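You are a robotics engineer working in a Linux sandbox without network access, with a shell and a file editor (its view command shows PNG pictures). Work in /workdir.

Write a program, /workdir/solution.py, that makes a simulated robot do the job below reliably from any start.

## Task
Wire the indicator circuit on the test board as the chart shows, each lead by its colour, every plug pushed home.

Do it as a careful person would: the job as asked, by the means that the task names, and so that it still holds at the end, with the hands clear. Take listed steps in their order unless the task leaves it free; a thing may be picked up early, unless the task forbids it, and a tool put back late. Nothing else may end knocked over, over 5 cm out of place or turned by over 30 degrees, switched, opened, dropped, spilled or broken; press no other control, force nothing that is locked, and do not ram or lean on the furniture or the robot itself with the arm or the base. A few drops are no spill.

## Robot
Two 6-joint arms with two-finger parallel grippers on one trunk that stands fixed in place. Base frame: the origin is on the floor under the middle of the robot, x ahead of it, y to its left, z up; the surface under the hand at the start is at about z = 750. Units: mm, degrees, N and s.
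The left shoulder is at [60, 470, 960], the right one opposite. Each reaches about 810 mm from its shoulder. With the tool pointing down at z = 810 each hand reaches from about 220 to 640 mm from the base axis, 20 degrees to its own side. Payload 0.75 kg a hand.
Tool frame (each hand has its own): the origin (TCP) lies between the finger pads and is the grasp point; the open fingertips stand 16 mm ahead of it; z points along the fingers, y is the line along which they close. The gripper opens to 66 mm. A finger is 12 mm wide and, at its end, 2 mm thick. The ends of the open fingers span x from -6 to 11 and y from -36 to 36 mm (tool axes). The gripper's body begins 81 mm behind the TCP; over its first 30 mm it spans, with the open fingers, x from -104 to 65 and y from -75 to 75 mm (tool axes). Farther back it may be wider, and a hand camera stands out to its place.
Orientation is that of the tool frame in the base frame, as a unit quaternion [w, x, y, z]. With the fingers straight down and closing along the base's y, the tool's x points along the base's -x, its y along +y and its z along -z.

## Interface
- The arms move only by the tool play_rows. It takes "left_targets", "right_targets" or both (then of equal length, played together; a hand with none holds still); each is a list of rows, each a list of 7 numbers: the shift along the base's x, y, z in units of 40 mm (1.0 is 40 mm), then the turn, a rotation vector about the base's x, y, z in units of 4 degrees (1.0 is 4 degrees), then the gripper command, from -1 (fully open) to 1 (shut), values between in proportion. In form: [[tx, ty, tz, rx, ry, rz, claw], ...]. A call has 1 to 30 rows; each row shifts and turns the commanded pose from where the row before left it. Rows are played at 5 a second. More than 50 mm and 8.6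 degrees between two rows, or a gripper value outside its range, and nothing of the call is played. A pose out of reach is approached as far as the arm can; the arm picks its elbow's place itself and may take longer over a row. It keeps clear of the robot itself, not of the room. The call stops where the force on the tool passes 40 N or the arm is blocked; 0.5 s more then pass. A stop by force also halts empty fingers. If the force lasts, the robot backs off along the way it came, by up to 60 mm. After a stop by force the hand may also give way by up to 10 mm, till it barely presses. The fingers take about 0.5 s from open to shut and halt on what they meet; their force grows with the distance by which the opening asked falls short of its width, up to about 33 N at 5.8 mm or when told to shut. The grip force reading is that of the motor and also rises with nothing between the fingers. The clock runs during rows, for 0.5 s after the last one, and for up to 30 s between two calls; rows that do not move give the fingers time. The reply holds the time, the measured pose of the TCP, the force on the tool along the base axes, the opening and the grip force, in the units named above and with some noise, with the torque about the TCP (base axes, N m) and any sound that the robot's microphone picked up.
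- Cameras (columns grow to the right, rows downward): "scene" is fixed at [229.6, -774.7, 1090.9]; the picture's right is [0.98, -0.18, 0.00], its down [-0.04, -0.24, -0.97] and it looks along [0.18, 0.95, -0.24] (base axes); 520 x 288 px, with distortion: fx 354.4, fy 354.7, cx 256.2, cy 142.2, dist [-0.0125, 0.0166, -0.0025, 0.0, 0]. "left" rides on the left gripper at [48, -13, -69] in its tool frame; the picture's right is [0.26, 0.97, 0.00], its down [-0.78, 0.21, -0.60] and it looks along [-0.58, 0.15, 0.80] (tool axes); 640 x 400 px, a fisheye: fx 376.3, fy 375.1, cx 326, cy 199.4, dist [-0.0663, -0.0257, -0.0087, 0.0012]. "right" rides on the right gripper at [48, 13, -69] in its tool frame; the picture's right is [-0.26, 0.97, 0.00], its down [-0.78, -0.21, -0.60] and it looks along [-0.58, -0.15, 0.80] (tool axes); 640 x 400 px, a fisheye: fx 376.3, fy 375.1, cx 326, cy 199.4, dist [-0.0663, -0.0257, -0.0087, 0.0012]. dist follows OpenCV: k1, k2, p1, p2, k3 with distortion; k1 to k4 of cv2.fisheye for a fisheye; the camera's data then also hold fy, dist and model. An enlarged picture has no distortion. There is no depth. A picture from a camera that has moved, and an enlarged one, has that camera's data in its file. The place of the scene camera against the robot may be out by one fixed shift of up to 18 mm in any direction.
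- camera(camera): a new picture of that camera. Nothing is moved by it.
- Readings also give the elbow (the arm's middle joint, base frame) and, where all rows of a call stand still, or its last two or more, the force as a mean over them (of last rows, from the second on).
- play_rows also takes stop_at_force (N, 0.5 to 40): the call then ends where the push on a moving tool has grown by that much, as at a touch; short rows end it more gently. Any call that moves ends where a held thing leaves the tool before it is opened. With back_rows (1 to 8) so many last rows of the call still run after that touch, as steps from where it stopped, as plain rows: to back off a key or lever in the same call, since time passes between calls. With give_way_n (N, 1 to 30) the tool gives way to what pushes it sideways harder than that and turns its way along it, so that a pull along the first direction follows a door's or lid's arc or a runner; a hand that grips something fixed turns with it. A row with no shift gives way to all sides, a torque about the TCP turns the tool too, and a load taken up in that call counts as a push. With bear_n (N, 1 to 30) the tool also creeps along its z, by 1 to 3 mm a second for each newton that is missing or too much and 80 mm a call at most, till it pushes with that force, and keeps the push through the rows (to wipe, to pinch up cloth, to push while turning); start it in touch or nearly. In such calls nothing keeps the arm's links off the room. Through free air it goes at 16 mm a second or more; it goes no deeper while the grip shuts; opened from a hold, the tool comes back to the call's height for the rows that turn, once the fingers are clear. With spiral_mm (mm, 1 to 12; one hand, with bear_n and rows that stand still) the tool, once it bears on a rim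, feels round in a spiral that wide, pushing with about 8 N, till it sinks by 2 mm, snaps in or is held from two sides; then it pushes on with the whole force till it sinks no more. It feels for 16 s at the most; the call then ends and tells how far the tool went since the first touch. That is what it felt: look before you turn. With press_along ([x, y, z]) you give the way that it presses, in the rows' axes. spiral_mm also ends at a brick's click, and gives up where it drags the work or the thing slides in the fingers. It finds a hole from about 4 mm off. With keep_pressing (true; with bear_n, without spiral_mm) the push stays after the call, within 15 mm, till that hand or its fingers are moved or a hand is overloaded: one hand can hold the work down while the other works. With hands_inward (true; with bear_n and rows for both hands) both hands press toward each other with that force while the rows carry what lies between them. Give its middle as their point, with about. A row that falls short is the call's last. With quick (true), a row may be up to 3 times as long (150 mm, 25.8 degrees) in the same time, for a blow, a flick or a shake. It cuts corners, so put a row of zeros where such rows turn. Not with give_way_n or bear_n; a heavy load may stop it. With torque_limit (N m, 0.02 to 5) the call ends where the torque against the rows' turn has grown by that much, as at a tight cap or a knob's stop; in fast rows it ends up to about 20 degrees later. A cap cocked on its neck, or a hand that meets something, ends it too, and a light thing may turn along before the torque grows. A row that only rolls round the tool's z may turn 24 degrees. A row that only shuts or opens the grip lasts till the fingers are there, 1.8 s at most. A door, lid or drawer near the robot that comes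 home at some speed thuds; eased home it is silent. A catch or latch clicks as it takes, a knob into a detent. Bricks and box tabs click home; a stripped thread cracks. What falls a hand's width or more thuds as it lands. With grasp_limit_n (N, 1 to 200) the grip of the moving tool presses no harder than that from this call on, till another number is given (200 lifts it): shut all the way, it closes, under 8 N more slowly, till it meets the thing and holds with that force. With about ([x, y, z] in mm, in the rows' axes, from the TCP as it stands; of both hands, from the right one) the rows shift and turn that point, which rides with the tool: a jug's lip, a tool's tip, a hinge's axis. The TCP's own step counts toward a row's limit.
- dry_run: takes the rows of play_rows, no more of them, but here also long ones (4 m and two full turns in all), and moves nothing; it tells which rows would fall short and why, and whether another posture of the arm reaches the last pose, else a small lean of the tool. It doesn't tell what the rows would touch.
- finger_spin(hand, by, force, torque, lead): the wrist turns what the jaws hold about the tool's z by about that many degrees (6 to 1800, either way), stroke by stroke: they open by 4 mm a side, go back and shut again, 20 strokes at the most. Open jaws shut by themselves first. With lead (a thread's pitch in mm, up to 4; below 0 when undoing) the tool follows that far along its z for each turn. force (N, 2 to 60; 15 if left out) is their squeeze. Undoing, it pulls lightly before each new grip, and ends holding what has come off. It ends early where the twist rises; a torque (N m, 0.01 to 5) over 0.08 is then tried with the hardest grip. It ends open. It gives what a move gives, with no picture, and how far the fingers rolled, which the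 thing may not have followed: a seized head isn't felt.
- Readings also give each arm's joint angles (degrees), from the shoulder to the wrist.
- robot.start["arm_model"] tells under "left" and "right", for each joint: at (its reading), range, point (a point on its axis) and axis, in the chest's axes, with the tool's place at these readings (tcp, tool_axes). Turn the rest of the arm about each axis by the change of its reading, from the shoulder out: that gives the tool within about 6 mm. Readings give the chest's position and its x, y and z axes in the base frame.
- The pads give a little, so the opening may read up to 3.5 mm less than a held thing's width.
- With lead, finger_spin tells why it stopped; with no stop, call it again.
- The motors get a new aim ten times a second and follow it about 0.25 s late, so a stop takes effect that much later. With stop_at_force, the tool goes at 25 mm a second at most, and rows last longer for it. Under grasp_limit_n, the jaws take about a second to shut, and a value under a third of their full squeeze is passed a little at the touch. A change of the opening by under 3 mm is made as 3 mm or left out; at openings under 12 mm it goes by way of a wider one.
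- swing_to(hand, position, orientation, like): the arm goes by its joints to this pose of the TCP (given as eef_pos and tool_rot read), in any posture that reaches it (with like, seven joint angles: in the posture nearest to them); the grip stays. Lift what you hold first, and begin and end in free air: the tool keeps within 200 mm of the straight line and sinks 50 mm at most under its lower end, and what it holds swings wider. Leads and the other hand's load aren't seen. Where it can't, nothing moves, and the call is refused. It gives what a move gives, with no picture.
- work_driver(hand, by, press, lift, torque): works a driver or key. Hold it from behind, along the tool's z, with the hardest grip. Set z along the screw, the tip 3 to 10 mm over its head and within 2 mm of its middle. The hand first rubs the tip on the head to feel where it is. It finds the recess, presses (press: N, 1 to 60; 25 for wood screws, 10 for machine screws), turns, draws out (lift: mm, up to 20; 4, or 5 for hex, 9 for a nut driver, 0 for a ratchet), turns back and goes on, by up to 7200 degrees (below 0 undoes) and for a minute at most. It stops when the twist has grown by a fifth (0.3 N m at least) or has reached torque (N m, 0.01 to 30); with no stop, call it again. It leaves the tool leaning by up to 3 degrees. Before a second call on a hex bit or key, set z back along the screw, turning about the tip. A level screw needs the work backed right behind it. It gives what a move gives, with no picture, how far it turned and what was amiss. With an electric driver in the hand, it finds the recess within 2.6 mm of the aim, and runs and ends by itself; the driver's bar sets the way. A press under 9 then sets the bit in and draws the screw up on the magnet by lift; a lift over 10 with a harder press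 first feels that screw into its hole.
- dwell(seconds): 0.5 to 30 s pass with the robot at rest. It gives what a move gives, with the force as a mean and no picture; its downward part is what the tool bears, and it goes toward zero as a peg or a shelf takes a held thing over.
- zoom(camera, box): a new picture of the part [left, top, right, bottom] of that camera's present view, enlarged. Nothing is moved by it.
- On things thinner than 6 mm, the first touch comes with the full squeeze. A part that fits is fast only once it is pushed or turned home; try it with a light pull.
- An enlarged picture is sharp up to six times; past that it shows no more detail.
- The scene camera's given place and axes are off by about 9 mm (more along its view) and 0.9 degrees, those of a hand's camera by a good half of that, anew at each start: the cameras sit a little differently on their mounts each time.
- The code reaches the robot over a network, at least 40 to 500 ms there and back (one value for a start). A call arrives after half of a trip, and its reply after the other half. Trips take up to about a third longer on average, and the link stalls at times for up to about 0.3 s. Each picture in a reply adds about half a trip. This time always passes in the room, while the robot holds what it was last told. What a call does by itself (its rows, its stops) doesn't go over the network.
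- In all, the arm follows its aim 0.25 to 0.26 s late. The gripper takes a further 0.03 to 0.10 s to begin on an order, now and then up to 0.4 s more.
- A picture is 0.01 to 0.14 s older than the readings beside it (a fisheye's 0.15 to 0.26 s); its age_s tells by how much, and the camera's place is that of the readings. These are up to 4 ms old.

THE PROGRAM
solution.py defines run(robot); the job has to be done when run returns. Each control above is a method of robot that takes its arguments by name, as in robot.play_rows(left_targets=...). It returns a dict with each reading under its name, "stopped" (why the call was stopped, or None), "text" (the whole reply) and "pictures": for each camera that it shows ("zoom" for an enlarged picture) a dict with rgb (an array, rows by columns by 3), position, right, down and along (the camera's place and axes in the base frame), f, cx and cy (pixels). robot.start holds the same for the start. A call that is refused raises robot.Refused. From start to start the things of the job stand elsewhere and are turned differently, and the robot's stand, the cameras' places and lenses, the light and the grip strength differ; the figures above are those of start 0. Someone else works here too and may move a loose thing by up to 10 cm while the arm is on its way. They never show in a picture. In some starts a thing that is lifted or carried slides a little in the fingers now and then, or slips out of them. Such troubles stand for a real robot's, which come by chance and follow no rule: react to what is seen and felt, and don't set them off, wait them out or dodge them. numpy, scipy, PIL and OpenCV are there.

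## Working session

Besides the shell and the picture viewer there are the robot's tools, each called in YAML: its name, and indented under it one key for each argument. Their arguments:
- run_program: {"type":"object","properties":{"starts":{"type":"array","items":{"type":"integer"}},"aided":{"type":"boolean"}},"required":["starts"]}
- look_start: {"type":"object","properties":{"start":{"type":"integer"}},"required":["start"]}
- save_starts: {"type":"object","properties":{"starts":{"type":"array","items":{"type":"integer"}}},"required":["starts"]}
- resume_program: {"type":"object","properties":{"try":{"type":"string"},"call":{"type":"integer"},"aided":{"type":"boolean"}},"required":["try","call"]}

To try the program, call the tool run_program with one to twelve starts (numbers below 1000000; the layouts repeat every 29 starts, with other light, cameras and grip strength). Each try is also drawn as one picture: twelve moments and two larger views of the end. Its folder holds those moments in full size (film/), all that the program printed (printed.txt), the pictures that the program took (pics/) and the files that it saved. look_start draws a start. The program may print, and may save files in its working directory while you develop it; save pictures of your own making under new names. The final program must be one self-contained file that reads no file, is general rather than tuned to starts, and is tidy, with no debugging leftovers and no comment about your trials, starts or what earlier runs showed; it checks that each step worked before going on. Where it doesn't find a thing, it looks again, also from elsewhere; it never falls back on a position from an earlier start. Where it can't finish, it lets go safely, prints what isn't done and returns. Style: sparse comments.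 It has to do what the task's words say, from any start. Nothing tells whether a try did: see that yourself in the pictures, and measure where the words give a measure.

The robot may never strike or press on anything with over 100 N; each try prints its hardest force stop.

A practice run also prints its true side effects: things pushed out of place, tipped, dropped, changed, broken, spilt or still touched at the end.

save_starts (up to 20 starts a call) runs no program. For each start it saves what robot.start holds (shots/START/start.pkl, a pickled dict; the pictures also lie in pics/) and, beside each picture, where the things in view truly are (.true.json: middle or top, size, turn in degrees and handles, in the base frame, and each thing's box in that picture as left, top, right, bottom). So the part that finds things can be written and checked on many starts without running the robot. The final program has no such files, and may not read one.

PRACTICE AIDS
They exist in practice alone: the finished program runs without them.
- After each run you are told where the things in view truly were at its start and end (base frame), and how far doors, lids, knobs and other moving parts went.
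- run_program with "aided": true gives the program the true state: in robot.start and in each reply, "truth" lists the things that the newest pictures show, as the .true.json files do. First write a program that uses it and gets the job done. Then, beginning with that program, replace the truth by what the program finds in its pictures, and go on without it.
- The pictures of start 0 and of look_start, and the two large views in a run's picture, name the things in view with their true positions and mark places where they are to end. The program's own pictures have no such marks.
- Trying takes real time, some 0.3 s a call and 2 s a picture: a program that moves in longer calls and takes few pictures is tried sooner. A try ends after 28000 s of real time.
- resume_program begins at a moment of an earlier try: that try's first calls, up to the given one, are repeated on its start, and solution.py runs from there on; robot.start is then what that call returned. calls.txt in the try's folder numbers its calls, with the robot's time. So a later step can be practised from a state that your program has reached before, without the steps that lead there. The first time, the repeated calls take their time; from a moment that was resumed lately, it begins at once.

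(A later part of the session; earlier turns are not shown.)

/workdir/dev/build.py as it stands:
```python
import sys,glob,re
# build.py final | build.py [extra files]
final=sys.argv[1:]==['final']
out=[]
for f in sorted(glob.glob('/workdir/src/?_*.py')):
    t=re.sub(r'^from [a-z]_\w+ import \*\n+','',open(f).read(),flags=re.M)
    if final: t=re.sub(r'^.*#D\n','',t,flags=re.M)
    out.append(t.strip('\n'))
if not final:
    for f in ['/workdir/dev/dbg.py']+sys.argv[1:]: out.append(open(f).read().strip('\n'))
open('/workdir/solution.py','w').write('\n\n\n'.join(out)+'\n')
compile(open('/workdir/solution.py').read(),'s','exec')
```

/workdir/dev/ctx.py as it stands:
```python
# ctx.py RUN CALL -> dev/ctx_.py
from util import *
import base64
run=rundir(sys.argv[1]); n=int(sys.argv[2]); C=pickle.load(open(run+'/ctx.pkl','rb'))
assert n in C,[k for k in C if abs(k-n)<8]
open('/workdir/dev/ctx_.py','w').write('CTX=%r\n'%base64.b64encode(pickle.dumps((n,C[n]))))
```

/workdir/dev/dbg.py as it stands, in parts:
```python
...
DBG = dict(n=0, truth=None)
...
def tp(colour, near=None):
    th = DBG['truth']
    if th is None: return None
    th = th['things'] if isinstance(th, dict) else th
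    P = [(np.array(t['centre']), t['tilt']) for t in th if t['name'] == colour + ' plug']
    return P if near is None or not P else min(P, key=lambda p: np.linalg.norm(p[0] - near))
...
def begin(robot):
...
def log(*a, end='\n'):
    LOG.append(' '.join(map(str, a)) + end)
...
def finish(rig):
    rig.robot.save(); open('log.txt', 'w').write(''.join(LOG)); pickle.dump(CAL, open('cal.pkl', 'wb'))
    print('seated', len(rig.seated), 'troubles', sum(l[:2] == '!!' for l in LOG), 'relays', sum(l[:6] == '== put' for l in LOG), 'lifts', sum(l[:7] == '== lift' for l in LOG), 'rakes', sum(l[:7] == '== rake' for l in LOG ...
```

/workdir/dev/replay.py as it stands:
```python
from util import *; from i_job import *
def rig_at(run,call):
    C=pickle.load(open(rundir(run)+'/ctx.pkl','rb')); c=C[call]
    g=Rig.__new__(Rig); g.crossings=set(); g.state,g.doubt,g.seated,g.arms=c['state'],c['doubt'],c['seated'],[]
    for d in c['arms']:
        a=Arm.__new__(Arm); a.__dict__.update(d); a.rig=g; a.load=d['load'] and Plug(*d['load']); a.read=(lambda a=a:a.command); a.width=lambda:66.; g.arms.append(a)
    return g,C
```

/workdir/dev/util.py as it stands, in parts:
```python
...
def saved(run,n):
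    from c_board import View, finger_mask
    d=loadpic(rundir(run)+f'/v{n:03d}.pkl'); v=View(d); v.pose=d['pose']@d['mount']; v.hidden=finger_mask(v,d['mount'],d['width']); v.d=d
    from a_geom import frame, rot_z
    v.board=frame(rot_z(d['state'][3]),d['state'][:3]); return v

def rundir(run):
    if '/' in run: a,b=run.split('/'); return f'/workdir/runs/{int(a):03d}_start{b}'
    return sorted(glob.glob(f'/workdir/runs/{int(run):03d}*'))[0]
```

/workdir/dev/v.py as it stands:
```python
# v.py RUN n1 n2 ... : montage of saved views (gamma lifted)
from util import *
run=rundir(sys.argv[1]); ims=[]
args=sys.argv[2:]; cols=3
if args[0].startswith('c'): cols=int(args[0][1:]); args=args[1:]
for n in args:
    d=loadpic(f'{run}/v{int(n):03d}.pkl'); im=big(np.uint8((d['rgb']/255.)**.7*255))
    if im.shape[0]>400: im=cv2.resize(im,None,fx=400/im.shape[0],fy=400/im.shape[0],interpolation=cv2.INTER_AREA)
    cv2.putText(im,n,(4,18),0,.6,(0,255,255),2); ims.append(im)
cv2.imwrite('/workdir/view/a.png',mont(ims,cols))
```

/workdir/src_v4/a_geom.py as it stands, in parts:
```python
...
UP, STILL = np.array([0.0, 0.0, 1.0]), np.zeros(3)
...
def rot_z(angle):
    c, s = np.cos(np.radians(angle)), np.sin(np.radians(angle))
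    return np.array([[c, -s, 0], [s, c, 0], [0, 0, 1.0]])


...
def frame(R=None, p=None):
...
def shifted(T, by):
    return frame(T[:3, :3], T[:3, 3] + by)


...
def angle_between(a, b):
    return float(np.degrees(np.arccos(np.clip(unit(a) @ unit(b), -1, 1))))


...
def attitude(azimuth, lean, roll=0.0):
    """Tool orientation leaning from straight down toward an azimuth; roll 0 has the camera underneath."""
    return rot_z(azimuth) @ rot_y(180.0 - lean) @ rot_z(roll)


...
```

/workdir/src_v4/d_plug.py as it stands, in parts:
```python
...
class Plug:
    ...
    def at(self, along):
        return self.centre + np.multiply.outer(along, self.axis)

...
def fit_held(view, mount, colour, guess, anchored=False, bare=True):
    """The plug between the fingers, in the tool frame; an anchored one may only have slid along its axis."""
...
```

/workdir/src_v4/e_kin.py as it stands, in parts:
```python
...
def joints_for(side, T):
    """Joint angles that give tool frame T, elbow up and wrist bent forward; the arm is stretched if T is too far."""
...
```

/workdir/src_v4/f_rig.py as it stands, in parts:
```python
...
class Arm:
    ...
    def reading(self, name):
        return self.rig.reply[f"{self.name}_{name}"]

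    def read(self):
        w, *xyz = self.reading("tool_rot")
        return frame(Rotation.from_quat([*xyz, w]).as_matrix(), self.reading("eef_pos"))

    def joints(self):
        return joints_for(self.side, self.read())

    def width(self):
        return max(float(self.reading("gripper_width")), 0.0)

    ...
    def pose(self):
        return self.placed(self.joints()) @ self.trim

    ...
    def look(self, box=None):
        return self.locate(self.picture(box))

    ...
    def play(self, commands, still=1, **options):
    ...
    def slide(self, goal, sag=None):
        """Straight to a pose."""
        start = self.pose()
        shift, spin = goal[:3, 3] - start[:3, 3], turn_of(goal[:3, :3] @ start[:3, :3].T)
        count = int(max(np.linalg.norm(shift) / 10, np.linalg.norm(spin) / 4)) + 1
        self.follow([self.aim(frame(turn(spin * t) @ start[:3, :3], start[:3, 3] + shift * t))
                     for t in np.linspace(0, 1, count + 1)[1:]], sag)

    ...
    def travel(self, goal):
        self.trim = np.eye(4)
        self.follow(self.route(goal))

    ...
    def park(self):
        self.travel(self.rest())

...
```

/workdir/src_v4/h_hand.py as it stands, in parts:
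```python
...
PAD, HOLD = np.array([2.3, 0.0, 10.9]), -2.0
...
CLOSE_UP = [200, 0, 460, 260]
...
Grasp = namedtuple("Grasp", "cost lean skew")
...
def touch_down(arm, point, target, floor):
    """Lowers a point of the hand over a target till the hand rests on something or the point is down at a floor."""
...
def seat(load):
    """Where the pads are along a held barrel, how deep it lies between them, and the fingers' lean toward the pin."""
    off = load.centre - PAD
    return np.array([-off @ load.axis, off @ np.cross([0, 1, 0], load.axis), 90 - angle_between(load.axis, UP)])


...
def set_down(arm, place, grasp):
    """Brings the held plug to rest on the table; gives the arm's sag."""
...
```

View /workdir/view/a.png

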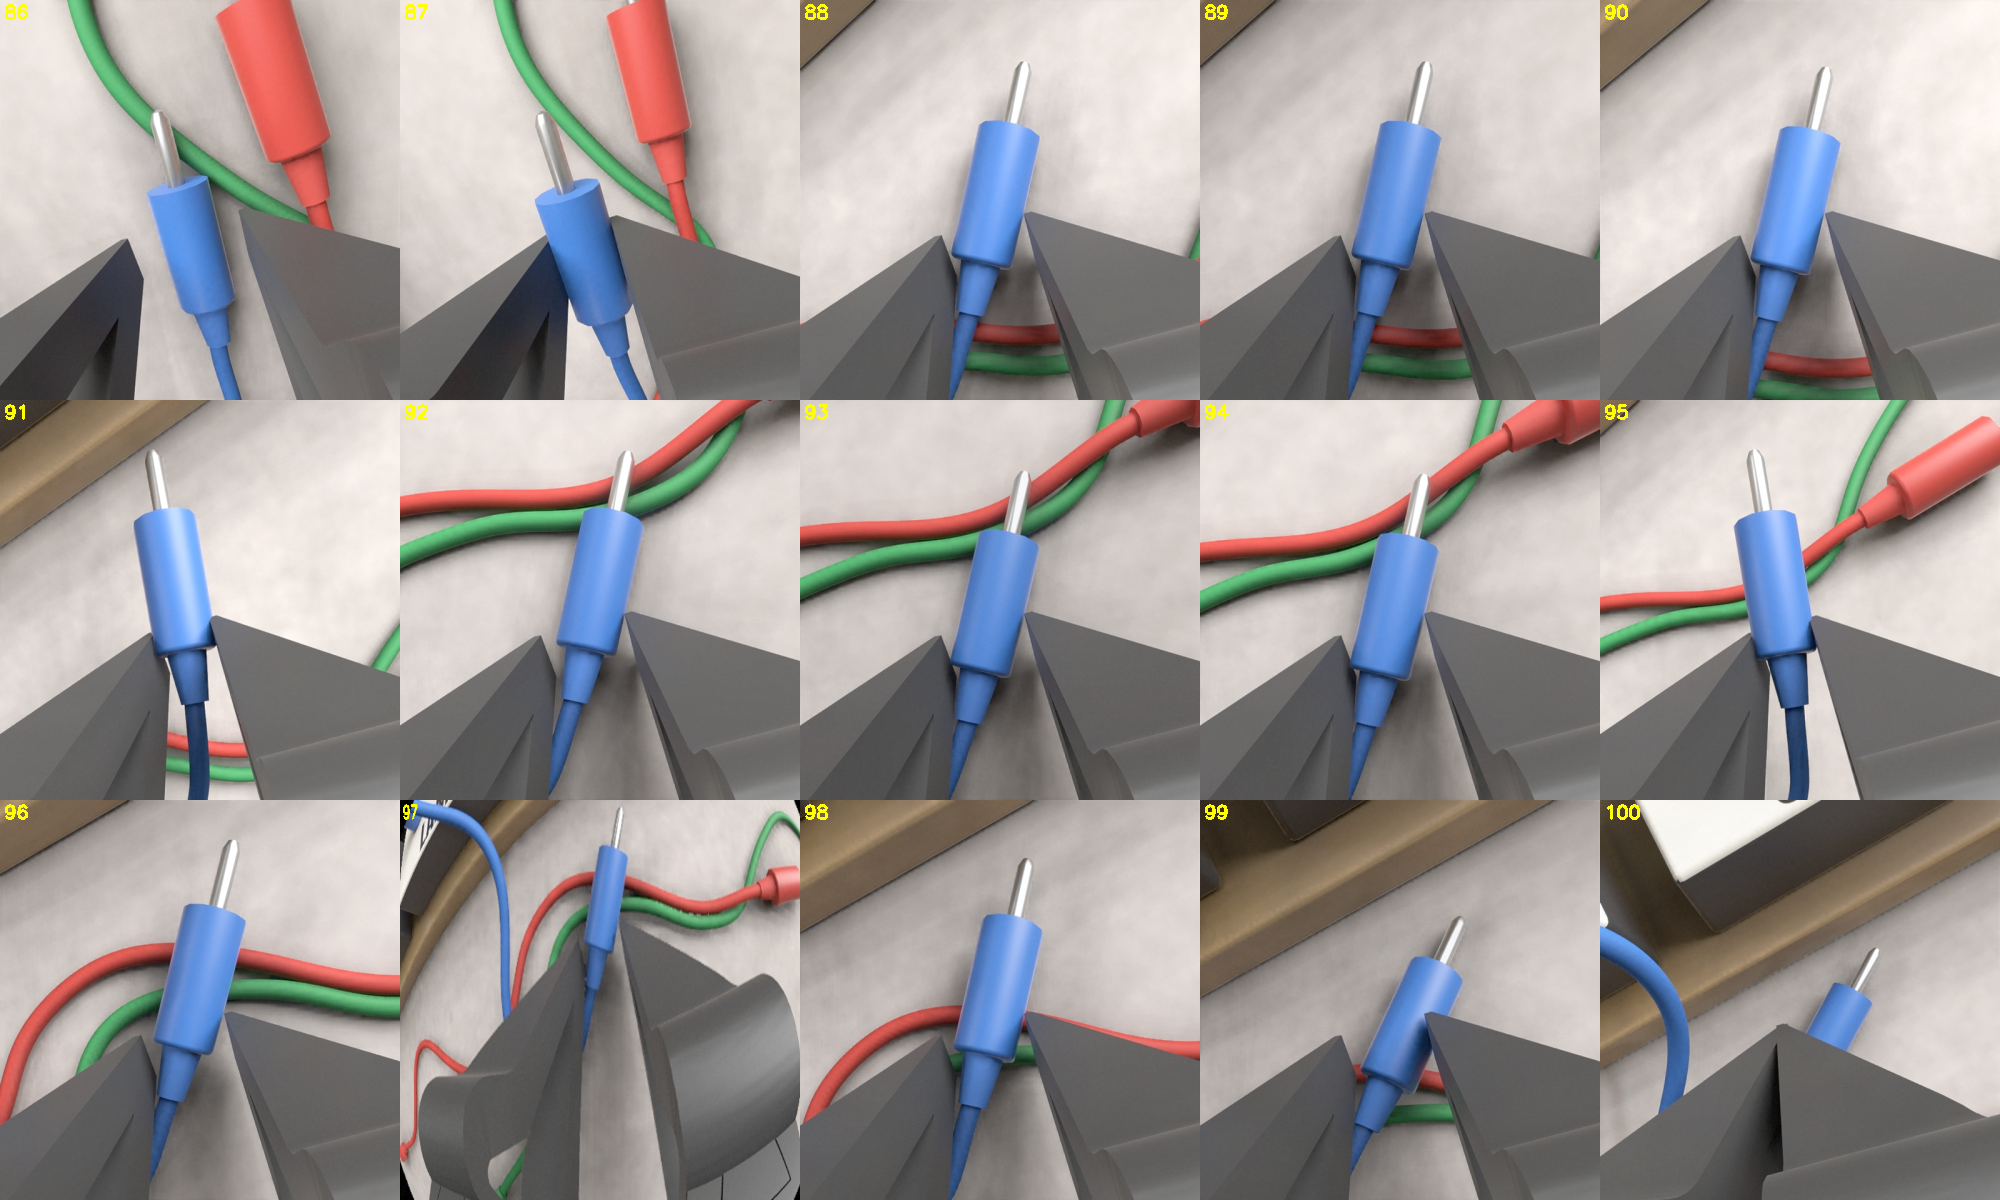

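```bash
cd /workdir && cat > dev/x11.py <<'E'
def run(robot):
    rig = begin(robot)
    arm = rig.arms[0]; colour = 'blue'
    def show(tag):
        v = arm.look(CLOSE_UP); l = fit_held(v, arm.mount, colour, arm.load); arm.load = l if l.quality > .5 else arm.load
        print(tag, DBG['n'], seat(l).round(1), round(l.quality, 2), arm.width(), arm.reading('gripper_force'), arm.reading('ft_force'), arm.at(PAD).round(1))
    for target, limit in ((38, 3), (5, 6), (38, 6), (0, 2), (38, 10)):
        place = Plug([400, -110, 756], rot_z(-20)[:, 0])
        grasp = Grasp(0, seat(arm.load)[2], 0)
        sag = set_down(arm, place, grasp)
        show('down')
        arm.play([], 3, grasp_limit_n=limit)
        show('eased')
        pivot = arm.at(PAD)
        for lean in np.linspace(grasp.lean, target, 3)[1:]:
            R = attitude(-20, lean, 180)
            arm.slide(frame(R, pivot - R @ PAD - 1 * UP), sag)
            show('lean %d' % lean)
        touch_down(arm, PAD, arm.at(PAD), 750)
        show('touch')
        arm.play([], 4, grasp_limit_n=200)
        show('firm')
        arm.slide(shifted(arm.pose(), 35 * UP), sag)
        show('up'); print()
    finish(rig)
E
cd dev; python3 ctx.py 36/3 371; cd ..; sed -n 368,373p runs/036_start3/calls.txt; python3 dev/build.py dev/ctx_.py dev/x11.py
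```

```text
368 662.7 s play_rows
369 664.1 s play_rows
370 665.8 s play_rows
371 667.5 s play_rows
372 667.8 s zoom
373 674.0 s play_rows
```

resume_program:
  try: "036_start3"
  call: 371
  aided: true

```text
start 3: the program ran to its end; ended at 848 s after 131 calls; force stops 1, the hardest at 40 N; side effects: tb blue lead b is still touched; picture: runs/038_start3/film.png
truly, at the start (base frame, mm): red lead middle [416.0, 104.0, 754.0]; red plug middle [408.0, 281.0, 756.0], turned 1.0 degrees; red plug middle [392.0, -71.0, 757.0], turned 23.0 degrees; yellow lead middle [307.0, 114.0, 753.0]; yellow plug middle [298.0, 294.0, 756.0], turned 5.0 degrees; yellow plug middle [286.0, -64.0, 756.0], turned -10.0 degrees; blue lead middle [421.0, 69.0, 753.0]; blue plug middle [377.0, 241.0, 756.0], turned 11.0 degrees; blue plug middle [434.0, -108.0, 756.0], turned 5.0 degrees; green lead middle [394.0, -31.0, 753.0]; green plug middle [359.0, 141.0, 756.0], turned 14.0 degrees; green plug middle [373.0, -205.0, 756.0], turned -7.0 degrees
truly, at the end (base frame, mm): red lead middle [430.0, 104.0, 753.0]; red plug middle [410.0, 281.0, 756.0], turned 11.0 degrees; red plug middle [394.0, -67.0, 757.0], turned 145.0 degrees; yellow lead middle [558.0, -105.0, 883.0]; yellow plug middle [523.0, -60.0, 804.0], turned -16.0 degrees; yellow plug middle [523.0, -124.0, 804.0], turned 42.0 degrees; blue lead middle [448.0, 9.0, 817.0]; blue plug middle [523.0, 100.0, 804.0], turned -18.0 degrees; blue plug middle [403.0, -101.0, 792.0], turned -46.0 degrees; green lead middle [406.0, -103.0, 754.0]; green plug middle [383.0, 70.0, 756.0], turned 16.0 degrees; green plug middle [343.0, -263.0, 753.0], turned 112.0 degrees
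truly, parts that move: rear wheel turns from 0 (shut) to 360 (open) degrees: 0 at the start, 0 to 0 on the way, 0 at the end
20.6] 0.77 11.2 22.1 [-2.8, -5.0, 12.7] [ 396.7 -105.5  756.9]
up 93 [-2.  -0.7 20.1] 0.94 11.2 21.5 [3.6, 6.0, -5.5] [ 392.3 -105.2  785.1]

down 94 [-1.9 -0.5 18.5] 0.8 11.2 21.9 [-3.5, -3.3, 6.3] [ 398.4 -106.8  756.8]
eased 95 [-1.7 -1.4 27. ] 0.89 11.7 7.8 [0.5, 1.0, 6.9] [ 398.6 -105.8  756.7]
lean 12 96 [-1.7 -1.2 24.2] 0.89 11.7 7.9 [-5.3, -5.3, 5.6] [ 401.8 -102.8  758.3]
lean 5 97 [-2.  -0.3 19.4] 0.9 11.7 7.3 [-5.3, -3.7, 5.5] [ 403.3 -102.7  758.9]
touch 98 [-2.1  0.1 21.9] 0.88 11.7 7.4 [-5.0, -2.9, 12.4] [ 403.6 -102.7  758.4]
firm 99 [-1.7 -1.4 26.5] 0.9 11.2 22.0 [-1.5, 0.1, 12.0] [ 403.6 -102.7  758.3]
up 100 [-1.7 -1.9 26. ] 0.88 11.2 21.4 [0.8, 2.4, -5.9] [ 405.6 -105.8  785.1]

down 101 [-1.7 -1.3 25. ] 0.84 11.2 21.6 [-4.1, -8.5, 10.7] [ 398.2 -106.5  757.3]
eased 102 [-2.1  0.4 23.2] 0.7 11.7 7.3 [-2.1, -5.0, 11.1] [ 398.2 -106.5  757.2]
lean 31 103 [-1.7 -1.3 24.8] 0.89 11.7 7.4 [0.0, 0.7, 5.5] [ 399.2 -105.3  757.7]
lean 38 104 [-1.7 -1.3 24.4] 0.89 11.7 7.2 [1.2, 0.1, 5.4] [ 399.  -105.2  757.2]
touch 105 [-1.7 -1.2 24.1] 0.89 11.7 7.3 [-6.1, -7.5, 13.3] [ 399.2 -104.9  757. ]
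firm 106 [-1.7 -1.2 23.8] 0.83 11.2 22.4 [-7.0, -8.3, 14.0] [ 399.3 -104.7  757. ]
up 107 [-1.7 -1.8 25. ] 0.89 11.2 22.1 [4.7, 7.5, -6.2] [ 398.  -104.7  785.7]

down 108 [-1.7 -1.3 24.9] 0.89 11.2 22.1 [-3.1, -4.1, 9.2] [ 400.7 -109.1  758.2]
eased 109 [-2.1  0.4 23. ] 0.71 11.7 4.0 [-3.6, -2.8, 8.1] [ 400.7 -109.1  758.1]
lean 12 110 [-1.7 -1.2 24.6] 0.89 12.0 1.8 [-7.3, -8.2, 6.8] [ 402.9 -108.9  758.7]
lean 0 111 [-1.7 -1.4 26.1] 0.88 12.0 2.4 [-8.3, -6.9, 7.7] [ 404.7 -109.1  759.4]
touch 112 [-1.6 -1.3 26.1] 0.87 12.0 2.6 [-2.3, -0.3, 13.8] [ 405.1 -108.8  759. ]
firm 113 [-1.7 -1.2 25.6] 0.91 11.2 22.0 [1.3, 0.3, 14.8] [ 405.3 -108.5  758.9]
up 114 [-1.6 -1.4 24. ] 0.87 11.2 22.2 [1.1, 1.4, -5.5] [ 407.5 -112.5  786.7]

down 115 [-1.6 -1.  24.5] 0.88 11.2 22.3 [-5.5, -5.4, 8.2] [ 399.  -109.9  758. ]
eased 116 [-1.6 -1.1 24.9] 0.88 11.4 11.7 [-5.6, -5.7, 8.1] [ 398.9 -110.   758. ]
lean 30 117 [-1.7 -1.1 24.1] 0.89 11.4 11.4 [1.5, 1.2, 3.3] [ 397.7 -107.9  758.1]
lean 38 118 [-1.6 -1.1 24.6] 0.88 11.4 11.4 [1.1, -0.4, 3.6] [ 398.1 -107.6  758.3]
touch 119 [-2.1  0.5 22. ] 0.71 11.4 11.6 [-3.1, -2.9, 9.5] [ 398.7 -106.8  757.4]
firm 120 [-1.8 -0.5 21.2] 0.92 11.2 22.1 [-4.5, -7.0, 10.4] [ 398.9 -106.5  757.4]
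up 121 [-1.7 -1.3 22.9] 0.87 11.2 22.0 [5.1, 8.4, -5.8] [ 396.2 -105.6  788.8]

seated 3 troubles 0 relays 0 lifts 0 rakes 0 regrips 0 calls 502
```

```bash
cd /workdir && head -9 runs/038_start3/printed.txt; cd dev; python3 v.py 38/3 c5 87 88 89 90 91 92 93 109 110 111
```

```text
down 87 [-2.   0.5  6.4] 0.77 11.2 21.9 [-0.2, 2.6, 5.0] [ 398.3 -105.7  758.8]
eased 88 [-1.5 -1.3  1.8] 0.79 12.0 4.2 [-0.3, -0.2, 5.5] [ 398.  -105.9  758.3]
lean 24 89 [-1.4 -0.9  7.1] 0.82 12.0 3.4 [2.9, 2.5, 4.0] [ 398.  -106.5  757.1]
lean 38 90 [-2.  -0.1 21.2] 0.85 12.0 4.3 [2.0, 0.3, 4.8] [ 396.2 -106.5  757.2]
touch 91 [-2.  -0.1 20.7] 0.82 11.7 3.3 [-6.0, -8.0, 14.0] [ 396.5 -106.4  757. ]
firm 92 [-2.  -0.2 20.6] 0.77 11.2 22.1 [-2.8, -5.0, 12.7] [ 396.7 -105.5  756.9]
up 93 [-2.  -0.7 20.1] 0.94 11.2 21.5 [3.6, 6.0, -5.5] [ 392.3 -105.2  785.1]

down 94 [-1.9 -0.5 18.5] 0.8 11.2 21.9 [-3.5, -3.3, 6.3] [ 398.4 -106.8  756.8]
```

View /workdir/view/a.png

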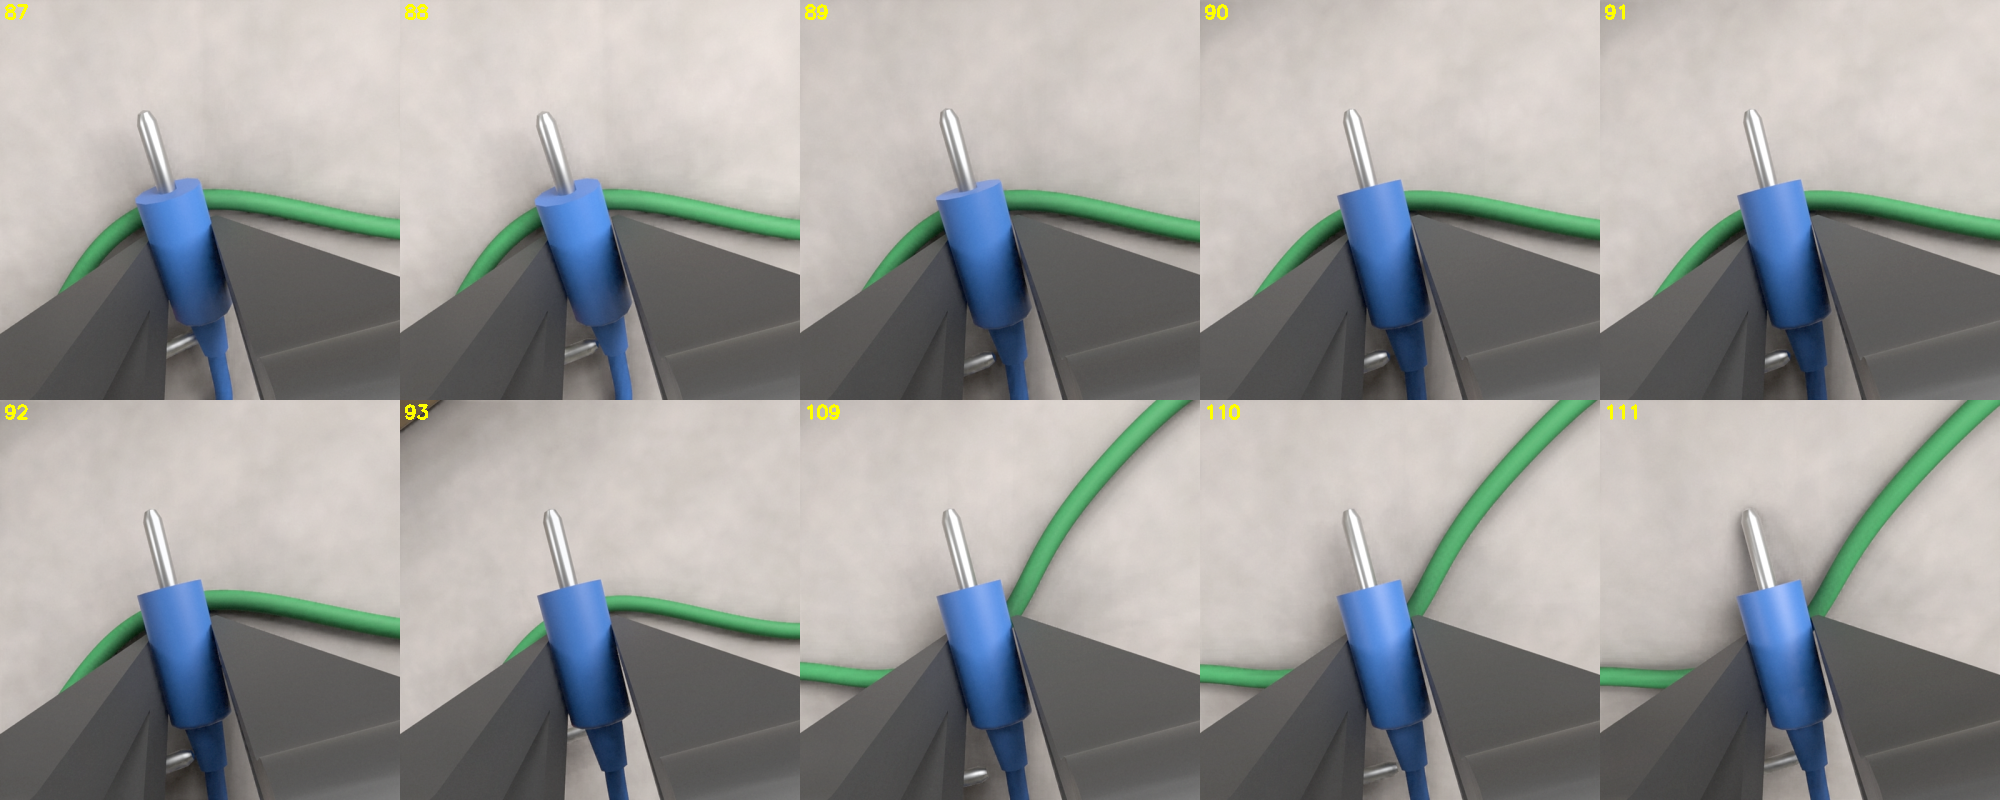

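```bash
cd /workdir && sed -i 's/((38, 3), (5, 6), (38, 6), (0, 2), (38, 10))/((41, 3), (0, 5), (41, 5), (0, 8), (41, 8))/; s/\[400, -110, 756\]/[335, -30, 756]/; s/show(.lean %d. % lean)/pass/; s/show(.eased.)/pass/; s/show(.firm.)/pass/; s/show(.down.)/pass/' dev/x11.py && python3 dev/build.py dev/ctx_.py dev/x11.py; cd dev; cat > t3.py <<'E'
from replay import *
for run,c0,c1,k in (('36/17',438,451,1),('36/3',886,898,1),('36/19',86,96,1)):
    C=pickle.load(open(rundir(run)+'/ctx.pkl','rb'))
    for c in range(c0,c1):
        if c in C: print(c,C[c]['n'],joints_for(-1,C[c]['arms'][k]['command']).round(1),C[c]['arms'][k]['command'][:3,3].round())
    for n in sorted({C[c]['n'] for c in range(c0,c1) if c in C}):
        d=saved(run,n).d
        if d['arm']=='left': print('  view',n,joints_for(-1,d['read']).round(1),d['read'][:3,3].round())
    print()
E
python3 t3.py
```

```text
438 111 [ 33.3 -22.2 115.3   4.2  88.6  29.3] [ 249.  329. 1045.]
439 111 [ 33.3 -22.2 115.3   4.2  88.6  29.3] [ 249.  329. 1045.]
440 111 [ 33.3 -22.2 115.3   4.2  88.6  29.3] [ 249.  329. 1045.]
441 111 [ 33.3 -22.2 115.3   4.2  88.6  29.3] [ 249.  329. 1045.]
442 111 [ 33.3 -22.2 115.3   4.2  88.6  29.3] [ 249.  329. 1045.]
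443 111 [ 33.3 -22.2 115.3   4.2  88.6  29.3] [ 249.  329. 1045.]
444 111 [ 33.3 -22.2 115.3   4.2  88.6  29.3] [ 249.  329. 1045.]
446 112 [ 33.3 -22.2 115.3   4.2  88.6  29.3] [ 249.  329. 1045.]
447 112 [ 33.3 -22.2 115.3   4.2  88.6  29.3] [ 249.  329. 1045.]
448 112 [ 33.3 -22.2 115.3   4.2  88.6  29.3] [ 249.  329. 1045.]
450 113 [ 33.3 -22.2 115.3   4.2  88.6  29.3] [ 249.  329. 1045.]

887 200 [ 33.1 -22.3 118.    3.3  83.3  30. ] [ 258.  328. 1031.]
888 200 [ 33.1 -22.3 118.    3.3  83.3  30. ] [ 258.  328. 1031.]
889 200 [ 33.1 -22.3 118.    3.3  83.3  30. ] [ 258.  328. 1031.]
890 200 [ 33.1 -22.3 118.    3.3  83.3  30. ] [ 258.  328. 1031.]
891 200 [ 33.1 -22.3 118.    3.3  83.3  30. ] [ 258.  328. 1031.]
892 200 [ 33.1 -22.3 118.    3.3  83.3  30. ] [ 258.  328. 1031.]
893 200 [ 35.    7.2 106.9  20.4  55.4 115.5] [364. 187. 941.]
895 201 [ 58.4  50.1  35.8  14.3  74.4 145.2] [351. -95. 946.]
897 202 [ 65.1  42.3  79.4 -30.8  83.1 -44.4] [334. 121. 827.]
  view 200 [ 35.9   8.6 101.8  16.6  59.7 120.9] [373. 182. 953.]
  view 201 [ 36.4   6.5 104.   16.5  59.4 121.1] [363. 186. 956.]
  view 202 [ 59.1  57.2  19.4  11.2  85.4 150.3] [354. -97. 956.]

87 29 [ 52.4  45.7  81.3 -69.2  32.7  99.1] [510.  50. 815.]
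88 29 [ 52.4  45.7  81.3 -69.2  32.7  99.1] [510.  50. 815.]
89 29 [ 59.2  33.9  97.4 -73.7  36.5 109.8] [435.  64. 847.]
92 31 [ 59.2  33.9  97.4 -73.7  36.5 109.8] [435.  64. 847.]
93 31 [ 52.1  53.4  26.1  17.1  80.8 140.6] [406. -68. 966.]
95 32 [ 34.4 -22.4 114.7   0.   86.8  34.9] [ 261.  332. 1049.]
  view 29 [ 52.5  45.7  81.7 -73.1  32.1 101.4] [512.  47. 817.]
  view 31 [ 58.7  34.9  97.4 -77.   36.  111.2] [441.  64. 842.]
  view 32 [ 55.5  61.   11.9   3.   91.  139.9] [411. -58. 950.]
```

resume_program:
  try: "036_start3"
  call: 371
  aided: true

```text
start 3: the program ran to its end; ended at 829 s after 114 calls; force stops 0; side effects: tb blue lead b is still touched; picture: runs/039_start3/film.png
truly, at the start (base frame, mm): red lead middle [416.0, 104.0, 754.0]; red plug middle [408.0, 281.0, 756.0], turned 1.0 degrees; red plug middle [392.0, -71.0, 757.0], turned 23.0 degrees; yellow lead middle [307.0, 114.0, 753.0]; yellow plug middle [298.0, 294.0, 756.0], turned 5.0 degrees; yellow plug middle [286.0, -64.0, 756.0], turned -10.0 degrees; blue lead middle [421.0, 69.0, 753.0]; blue plug middle [377.0, 241.0, 756.0], turned 11.0 degrees; blue plug middle [434.0, -108.0, 756.0], turned 5.0 degrees; green lead middle [394.0, -31.0, 753.0]; green plug middle [359.0, 141.0, 756.0], turned 14.0 degrees; green plug middle [373.0, -205.0, 756.0], turned -7.0 degrees
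truly, at the end (base frame, mm): red lead middle [421.0, 102.0, 753.0]; red plug middle [411.0, 281.0, 756.0], turned 11.0 degrees; red plug middle [390.0, -74.0, 756.0], turned 149.0 degrees; yellow lead middle [558.0, -105.0, 883.0]; yellow plug middle [523.0, -60.0, 804.0], turned -16.0 degrees; yellow plug middle [523.0, -124.0, 804.0], turned 42.0 degrees; blue lead middle [419.0, 55.0, 808.0]; blue plug middle [523.0, 100.0, 804.0], turned -18.0 degrees; blue plug middle [345.0, -5.0, 765.0], turned -25.0 degrees; green lead middle [397.0, -28.0, 753.0]; green plug middle [360.0, 142.0, 756.0], turned -179.0 degrees; green plug middle [372.0, -205.0, 756.0], turned -174.0 degrees
touch 87 [-2.2 -1.1 19.4] 0.98 11.7 3.3 [-1.2, 0.3, 14.2] [333.6 -25.7 757.1]
up 88 [-2.  -2.  24.8] 0.88 11.2 22.1 [-2.1, -5.5, 15.0] [333.7 -25.5 757. ]

touch 89 [-1.4 -0.6  4.4] 0.81 11.7 5.3 [-7.6, -6.8, 14.3] [335.1 -26.7 755.9]
up 90 [-1.5 -1.3 10. ] 0.87 11.2 22.3 [5.4, 8.6, -5.3] [339.1 -27.6 793.4]

touch 91 [-2.  -0.1 24.9] 0.89 11.7 5.9 [-0.9, -3.6, 4.6] [337.3 -23.2 758.1]
up 92 [-2.2  0.4 19.2] 0.89 11.2 22.0 [1.2, 4.0, -5.3] [337.4 -20.  791.6]

touch 93 [-2.1  0.5 11.7] 0.88 11.4 8.5 [-9.3, -12.5, 16.3] [332.2 -26.7 756.3]
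up 94 [-2.   0.2 13.8] 0.85 11.2 21.9 [1.4, 1.9, -4.3] [329.5 -34.7 782.1]

touch 95 [-2.1  0.7 12.1] 0.92 11.7 9.6 [-2.2, -6.7, 3.2] [337.6 -10.2 761. ]
up 96 [-2.1  0.8 12. ] 0.88 11.2 22.3 [1.3, -0.1, 2.1] [338.   -9.2 761. ]

seated 3 troubles 2 relays 0 lifts 0 rakes 0 regrips 0 calls 485
```

```bash
cd /workdir && cat runs/039_start3/log.txt | cut -c1-200; cat > dev/x11.py <<'E'
def run(robot):
    rig = begin(robot)
    arm = rig.arms[0]; colour = 'blue'
    def show(tag):
        txt = rig.reply['text'].split('\n')
        v = arm.look(CLOSE_UP); l = fit_held(v, arm.mount, colour, arm.load); arm.load = l if l.quality > .5 else arm.load
        log(tag, DBG['n'], seat(l).round(1), round(l.quality, 2), 'lean', round(angle_between(arm.pose()[:3, 2], -UP)), arm.at(PAD).round(1), arm.joints().round(), tp(colour, arm.at(PAD)), [t for t in txt if not t.startswith(('left', 'right', 'chest', 't:'))])
    for target, limit, at, az in ((41, 3, [335, -30, 756], -20), (0, 3, [335, -90, 756], 30), (41, 2, [335, -90, 756], 30), (0, 3, [335, -90, 756], 30), (41, 4, [335, -90, 756], 30)):
        place = Plug(at, rot_z(az)[:, 0])
        grasp = Grasp(0, seat(arm.load)[2], 0)
        sag = set_down(arm, place, grasp)
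        arm.play([], 3, grasp_limit_n=limit)
        pivot = arm.at(PAD)
        for lean in np.linspace(grasp.lean, target, 3)[1:]:
            R = attitude(az, lean, 180)
            arm.slide(frame(R, pivot - R @ PAD - 1 * UP), sag)
        show('leant')
        touch_down(arm, PAD, arm.at(PAD), 750)
        show('touch')
        arm.play([], 4, grasp_limit_n=200)
        arm.slide(shifted(arm.pose(), 35 * UP), sag)
        show('up')
    finish(rig)
E
python3 dev/build.py dev/ctx_.py dev/x11.py
```

```text
touch [22.2 18.4 16.9 15.6 14.1 12.5  9.7  9.7  9.6  9.5] [-4.4, -8.6, 10.4]
!! lost command [  5.4   3.1   1.2 -15.6   2.2  15.8] [ 67.  48.  76. -26.  58. -77.] 385
touch [7.6 7.1 7.1 7.1] [-1.2, 0.3, 14.2]
touch [19.2 18.4 18.5 14.8 13.2 10.5 10.   8.5  7.5  7.4  7.5] [-4.9, -10.2, 8.1]
touch [11.5 10.6 10.   9.7  8.5  6.9  6.   6.   5.9] [-7.6, -6.8, 14.3]
touch [17.1 16.1 15.3 14.1 10.9  9.3  8.5  7.8  7.8  7.8] [-3.9, -6.0, 7.6]
touch [8.7 8.7 8.2 8.1] [-0.9, -3.6, 4.6]
touch [22.2 18.8 17.6 16.9 12.9 12.5 10.9  9.7  9.8  9.7] [-4.7, -8.3, 9.1]
touch [7.  6.3 6.2 6.3] [-9.3, -12.5, 16.3]
touch [22.4 20.  18.5 14.5 12.6 11.6  9.3  9.2  9.1  9.2] [-5.1, -10.0, 9.3]
!! lost command [  4.9  -2.9   1.4 -13.    7.5   9.8] [ 70.  49.  75. -34.  58. -68.] 475
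touch [16.1 15.1 13.6 12.3 11.  11.  11. ] [-2.2, -6.7, 3.2]
```

resume_program:
  try: "036_start3"
  call: 371
  aided: true

```text
start 3: the program ran to its end; ended at 820 s after 104 calls; force stops 0; side effects: tb blue lead b is still touched; picture: runs/040_start3/film.png
truly, at the start (base frame, mm): red lead middle [416.0, 104.0, 754.0]; red plug middle [408.0, 281.0, 756.0], turned 1.0 degrees; red plug middle [392.0, -71.0, 757.0], turned 23.0 degrees; yellow lead middle [307.0, 114.0, 753.0]; yellow plug middle [298.0, 294.0, 756.0], turned 5.0 degrees; yellow plug middle [286.0, -64.0, 756.0], turned -10.0 degrees; blue lead middle [421.0, 69.0, 753.0]; blue plug middle [377.0, 241.0, 756.0], turned 11.0 degrees; blue plug middle [434.0, -108.0, 756.0], turned 5.0 degrees; green lead middle [394.0, -31.0, 753.0]; green plug middle [359.0, 141.0, 756.0], turned 14.0 degrees; green plug middle [373.0, -205.0, 756.0], turned -7.0 degrees
truly, at the end (base frame, mm): red lead middle [421.0, 102.0, 753.0]; red plug middle [411.0, 281.0, 756.0], turned 11.0 degrees; red plug middle [390.0, -74.0, 756.0], turned 149.0 degrees; yellow lead middle [558.0, -105.0, 883.0]; yellow plug middle [523.0, -60.0, 804.0], turned -16.0 degrees; yellow plug middle [523.0, -124.0, 804.0], turned 42.0 degrees; blue lead middle [410.0, 4.0, 827.0]; blue plug middle [523.0, 100.0, 804.0], turned -19.0 degrees; blue plug middle [340.0, -77.0, 817.0], turned 15.0 degrees; green lead middle [397.0, -28.0, 753.0]; green plug middle [360.0, 142.0, 756.0], turned -179.0 degrees; green plug middle [372.0, -205.0, 756.0], turned -174.0 degrees
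seated 3 troubles 5 relays 0 lifts 0 rakes 0 regrips 0 calls 475
```

```bash
cd /workdir && cat runs/040_start3/log.txt | cut -c1-420
```

```text
touch [22.2 18.4 16.9 15.6 14.4 12.5 10.2  9.7  9.6  9.3] [-4.4, -10.1, 9.7]
leant 87 [-1.9 -2.3 26.9] 0.9 lean 26 [333.7 -25.9 757.4] [ 67.  48.  76. -26.  58. -77.] (array([342., -22., 758.]), 99) ['stops so far: 1, the hardest at 40 N']
!! lost command [  5.4   3.    1.2 -15.5   2.3  15.6] [ 67.  48.  76. -26.  58. -77.] 386
touch [7.4 7.2 7.2 7.2] [0.8, 1.1, 12.1]
touch 88 [-1.8 -2.1 26.4] 0.89 lean 27 [334.  -25.8 757.2] [ 68.  48.  76. -27.  58. -77.] (array([342., -22., 758.]), 99) ['stops so far: 1, the hardest at 40 N']
up 89 [-1.8 -2.1 26.6] 0.88 lean 27 [334.  -25.6 757.3] [ 68.  48.  76. -27.  58. -77.] (array([342., -22., 758.]), 99) ['stops so far: 1, the hardest at 40 N']
!! lost command [ -8.2 -28.2  40.   -4.8 -37.2 -43.6] [ 68.  49.  76. -27.  58. -77.] 394
!! lost command [ -8.7 -19.6  37.2 -10.3 -39.1 -37.8] [ 68.  49.  76. -27.  58. -77.] 395
touch [7.1 6.9 6.9 6.8] [-5.6, -8.4, 23.3]
leant 90 [-2.1 -1.2 19.5] 0.88 lean 20 [340.8 -26.9 758.2] [ 64.  54.  63. -15.  71. -96.] (array([349., -23., 758.]), 87) ['stops so far: 1, the hardest at 40 N']
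!! lost command [ -6.5  -5.1   8.7  19.1 -10.9 -57. ] [ 64.  54.  63. -15.  71. -96.] 402
touch [8.2 8.  8.  8. ] [-6.3, -14.5, 26.6]
touch 91 [-2.2 -0.6 23.1] 0.61 lean 19 [341.  -26.7 758. ] [ 64.  54.  63. -14.  71. -97.] (array([349., -23., 758.]), 87) ['stops so far: 1, the hardest at 40 N']
up 92 [-2.  -1.7 20.5] 0.84 lean 19 [333.5 -27.3 771. ] [ 64.  52.  63. -13.  73. -98.] (array([341., -24., 771.]), 85) ['stops so far: 1, the hardest at 40 N']
touch [19.4 17.4 15.4 12.5 11.3  8.8  7.4  7.3  7.3  7.3] [-6.1, -10.2, 13.8]
leant 93 [-3.2 -1.  29.1] 0.92 lean 41 [336.1 -85.5 757.7] [  62.   32.  119. -104.   21.  -45.] (array([343., -78., 759.]), 100) ['stops so far: 1, the hardest at 40 N']
touch [7.7 7.6 7.6 7.8] [-2.1, -3.5, 7.1]
touch 94 [-3.   0.3 33.5] 0.91 lean 41 [336.5 -82.9 757.8] [  63.   33.  119. -105.   22.  -44.] (array([343., -76., 759.]), 98) ['stops so far: 1, the hardest at 40 N']
up 95 [-3.3 -0.9 32.5] 0.96 lean 42 [336.5 -79.9 791.4] [ 63.  27. 119. -92.  20. -57.] (array([343., -72., 793.]), 98) ['stops so far: 1, the hardest at 40 N']
touch [18.  14.8 12.3 11.2  9.1  9.   8.9  8.9] [0.8, -0.6, 4.9]
leant 96 [-3.3 -0.5 26.9] 0.62 lean 1 [334.2 -92.1 756.6] [  53.   39.   89.    3.   52. -156.] (array([342., -84., 757.]), 85) ['stops so far: 1, the hardest at 40 N']
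touch [6.6 6.1 6.1 6. ] [-6.2, -8.9, 15.3]
touch 97 [-2.9 -0.7  6.4] 0.78 lean 1 [334.4 -92.1 756. ] [  53.   39.   89.    3.   52. -156.] (array([342., -85., 757.]), 86) ['stops so far: 1, the hardest at 40 N']
up 98 [-3.6  2.   1.2] 0.73 lean 3 [333.7 -97.5 785.4] [  54.   36.   89.    2.   57. -154.] (array([342., -90., 786.]), 85) ['stops so far: 1, the hardest at 40 N']
touch [19.2 17.1 16.8 16.1 13.5 11.6 10.1 10.  10.   9.8] [-4.2, -5.0, 21.6]
leant 99 [-3.7  1.8 21.9] 0.67 lean 35 [331.8 -88.1 759.4] [ 61.  31. 117. -80.  16. -70.] (array([338., -81., 763.]), 112) ['stops so far: 1, the hardest at 40 N']
!! lost command [  1.5  -0.3   4.1 -27.    6.1  28.2] [ 61.  31. 117. -80.  16. -70.] 466
touch [9.4 9.5 7.8 7.7 7.7 7.7] [-1.9, -2.2, 11.6]
touch 100 [-3.3  0.3 19.6] 0.84 lean 35 [332.  -87.4 757.7] [ 61.  31. 118. -85.  17. -65.] (array([338., -81., 761.]), 108) ['stops so far: 1, the hardest at 40 N']
up 101 [-3.3 -0.3 17.6] 0.94 lean 38 [333.8 -84.4 813.2] [ 61.  22. 119. -69.  17. -81.] (array([340., -77., 817.]), 110) ['stops so far: 1, the hardest at 40 N']
```

```bash
cd /workdir && cat > dev/x12.py <<'E'
def run(robot):
    rig = begin(robot)
    for arm in rig.arms: arm.park()
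    arm = rig.arms[0]
    for az, lean, z, y in ((0, 38, 763, -30), (0, 38, 800, -30), (0, 38, 850, -30), (0, 38, 900, -30), (0, 38, 763, -130), (0, 20, 763, -30), (0, 0, 763, -30), (0, 0, 763, -200), (90, 38, 763, 30), (90, 0, 763, -30), (180, 38, 763, -200), (180, 0, 763, -200), (-30, 38, 763, -250), (30, 38, 763, 30)):
        T = frame(attitude(az, lean, 180), [400, y, z + 60])
        arm.travel(T)
        off = (T[:3, 3] - [0, 0, 60] - arm.read()[:3, 3]) / 40
        rows = [[*off, 0, 0, 0, -1]] + [[-.25, 0, 0, 0, 0, 0, -1]] * 26
        r = robot.dry_run(right_targets=rows)
        log((az, lean, z, y), {k: v for k, v in r.items() if k not in ('pictures',)} if z == 763 and y == -30 and lean == 38 else r['text'])
    finish(rig)
E
python3 dev/build.py dev/x12.py
```

```text
(no output)
```

run_program:
  starts: [3]

```text
start 3: the program ran to its end; ended at 91 s after 35 calls; force stops 0; side effects: none; picture: runs/041_start3/film.png
truly, at the start (base frame, mm): red lead middle [416.0, 104.0, 754.0]; red plug middle [408.0, 281.0, 756.0], turned 1.0 degrees; red plug middle [392.0, -71.0, 757.0], turned 23.0 degrees; yellow lead middle [307.0, 114.0, 753.0]; yellow plug middle [298.0, 294.0, 756.0], turned 5.0 degrees; yellow plug middle [286.0, -64.0, 756.0], turned -10.0 degrees; blue lead middle [421.0, 69.0, 753.0]; blue plug middle [377.0, 241.0, 756.0], turned 11.0 degrees; blue plug middle [434.0, -108.0, 756.0], turned 5.0 degrees; green lead middle [394.0, -31.0, 753.0]; green plug middle [359.0, 141.0, 756.0], turned 14.0 degrees; green plug middle [373.0, -205.0, 756.0], turned -7.0 degrees
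truly, at the end (base frame, mm): red lead middle [416.0, 104.0, 754.0]; red plug middle [408.0, 281.0, 756.0], turned 1.0 degrees; red plug middle [392.0, -71.0, 757.0], turned 23.0 degrees; yellow lead middle [307.0, 114.0, 753.0]; yellow plug middle [298.0, 294.0, 756.0], turned 5.0 degrees; yellow plug middle [286.0, -64.0, 756.0], turned -10.0 degrees; blue lead middle [421.0, 69.0, 753.0]; blue plug middle [377.0, 241.0, 756.0], turned 11.0 degrees; blue plug middle [434.0, -108.0, 756.0], turned 5.0 degrees; green lead middle [394.0, -31.0, 753.0]; green plug middle [359.0, 141.0, 756.0], turned 14.0 degrees; green plug middle [373.0, -205.0, 756.0], turned -7.0 degrees
seated 0 troubles 0 relays 0 lifts 0 rakes 0 regrips 0 calls 21
```

```bash
cd /workdir && cat runs/041_start3/log.txt | cut -c1-700
```

```text
(0, 38, 763, -30) {'stopped': None, 'text': "right hand would fall short: row 8, 9, 10, 11, 12, 13, 14, 15, 16, 17, 18, 19, 20, 21, 22, 23, 24, 25, 26, 27 (row 8: the arm would meet the robot's body; short by 7.0 mm and 0.0 degrees; no clear posture reaches the last pose from here)", 'right hand would fall short': "row 8, 9, 10, 11, 12, 13, 14, 15, 16, 17, 18, 19, 20, 21, 22, 23, 24, 25, 26, 27 (row 8: the arm would meet the robot's body; short by 7.0 mm and 0.0 degrees; no clear posture reaches the last pose from here)"}
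(0, 38, 800, -30) right hand would fall short: row 10, 11, 12, 13, 14, 15, 16, 17, 18, 19, 20, 21, 22, 23, 24, 25, 26, 27 (row 10: the arm would meet the robot's body; short by 12.0 mm and 0.0 degrees; no clear posture reaches the last pose from here)
(0, 38, 850, -30) every row is in reach
(0, 38, 900, -30) every row is in reach
(0, 38, 763, -130) right hand would fall short: row 8, 9, 10, 11, 12, 13, 14, 15, 16, 17, 18, 19, 20, 21, 22, 23, 24, 25, 26, 27 (row 8: the arm would meet the robot's body; short by 8.0 mm and 0.0 degrees; no clear posture reaches the last pose from here)
(0, 20, 763, -30) right hand would fall short: row 10, 11, 12, 13, 14, 15, 16, 17, 18, 19, 20, 21, 22, 23, 24, 25, 26, 27 (row 10: the arm would meet the robot's body; short by 12.0 mm and 0.0 degrees; no clear posture reaches the last pose from here)
(0, 0, 763, -30) right hand would fall short: row 22, 23, 24, 25, 26, 27 (row 22: the arm would meet the robot's body; short by 13.0 mm and 0.0 degrees; no clear posture reaches the last pose from here)
(0, 0, 763, -200) right hand would fall short: row 22, 23, 24, 25, 26, 27 (row 22: the arm would meet the robot's body; short by 12.0 mm and 0.0 degrees; no clear posture reaches the last pose from here)
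(90, 38, 763, 30) right hand would fall short: row 16, 17, 18, 19, 20, 21, 22, 23, 24, 25, 26, 27 (row 16: the arm would meet the robot's body; short by 9.0 mm and 0.0 degrees; no clear posture reaches the last pose from here)
(90, 0, 763, -30) right hand would fall short: row 18, 19, 20, 21, 22, 23, 24, 25, 26, 27 (row 18: the arm would meet the robot's body; short by 6.0 mm and 0.0 degrees; no clear posture reaches the last pose from here)
(180, 38, 763, -200) right hand would fall short: row 23, 24, 25, 26, 27 (row 23: the arm would meet the robot's body; short by 9.0 mm and 0.0 degrees; no clear posture reaches the last pose from here)
(180, 0, 763, -200) right hand would fall short: row 21, 22, 23, 24, 25, 26, 27 (row 21: the arm would meet the robot's body; short by 4.0 mm and 0.0 degrees; no clear posture reaches the last pose from here)
(-30, 38, 763, -250) right hand would fall short: row 9, 10, 11, 12, 13, 14, 15, 16, 17, 18, 19, 20, 21, 22, 23, 24, 25, 26, 27 (row 9: the arm would meet the robot's body; short by 5.0 mm and 0.0 degrees; no clear posture reaches the last pose from here)
(30, 38, 763, 30) right hand would fall short: row 9, 10, 11, 12, 13, 14, 15, 16, 17, 18, 19, 20, 21, 22, 23, 24, 25, 26, 27 (row 9: the arm would meet the robot's body; short by 7.0 mm and 0.0 degrees; no clear posture reaches the last pose from here)
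```

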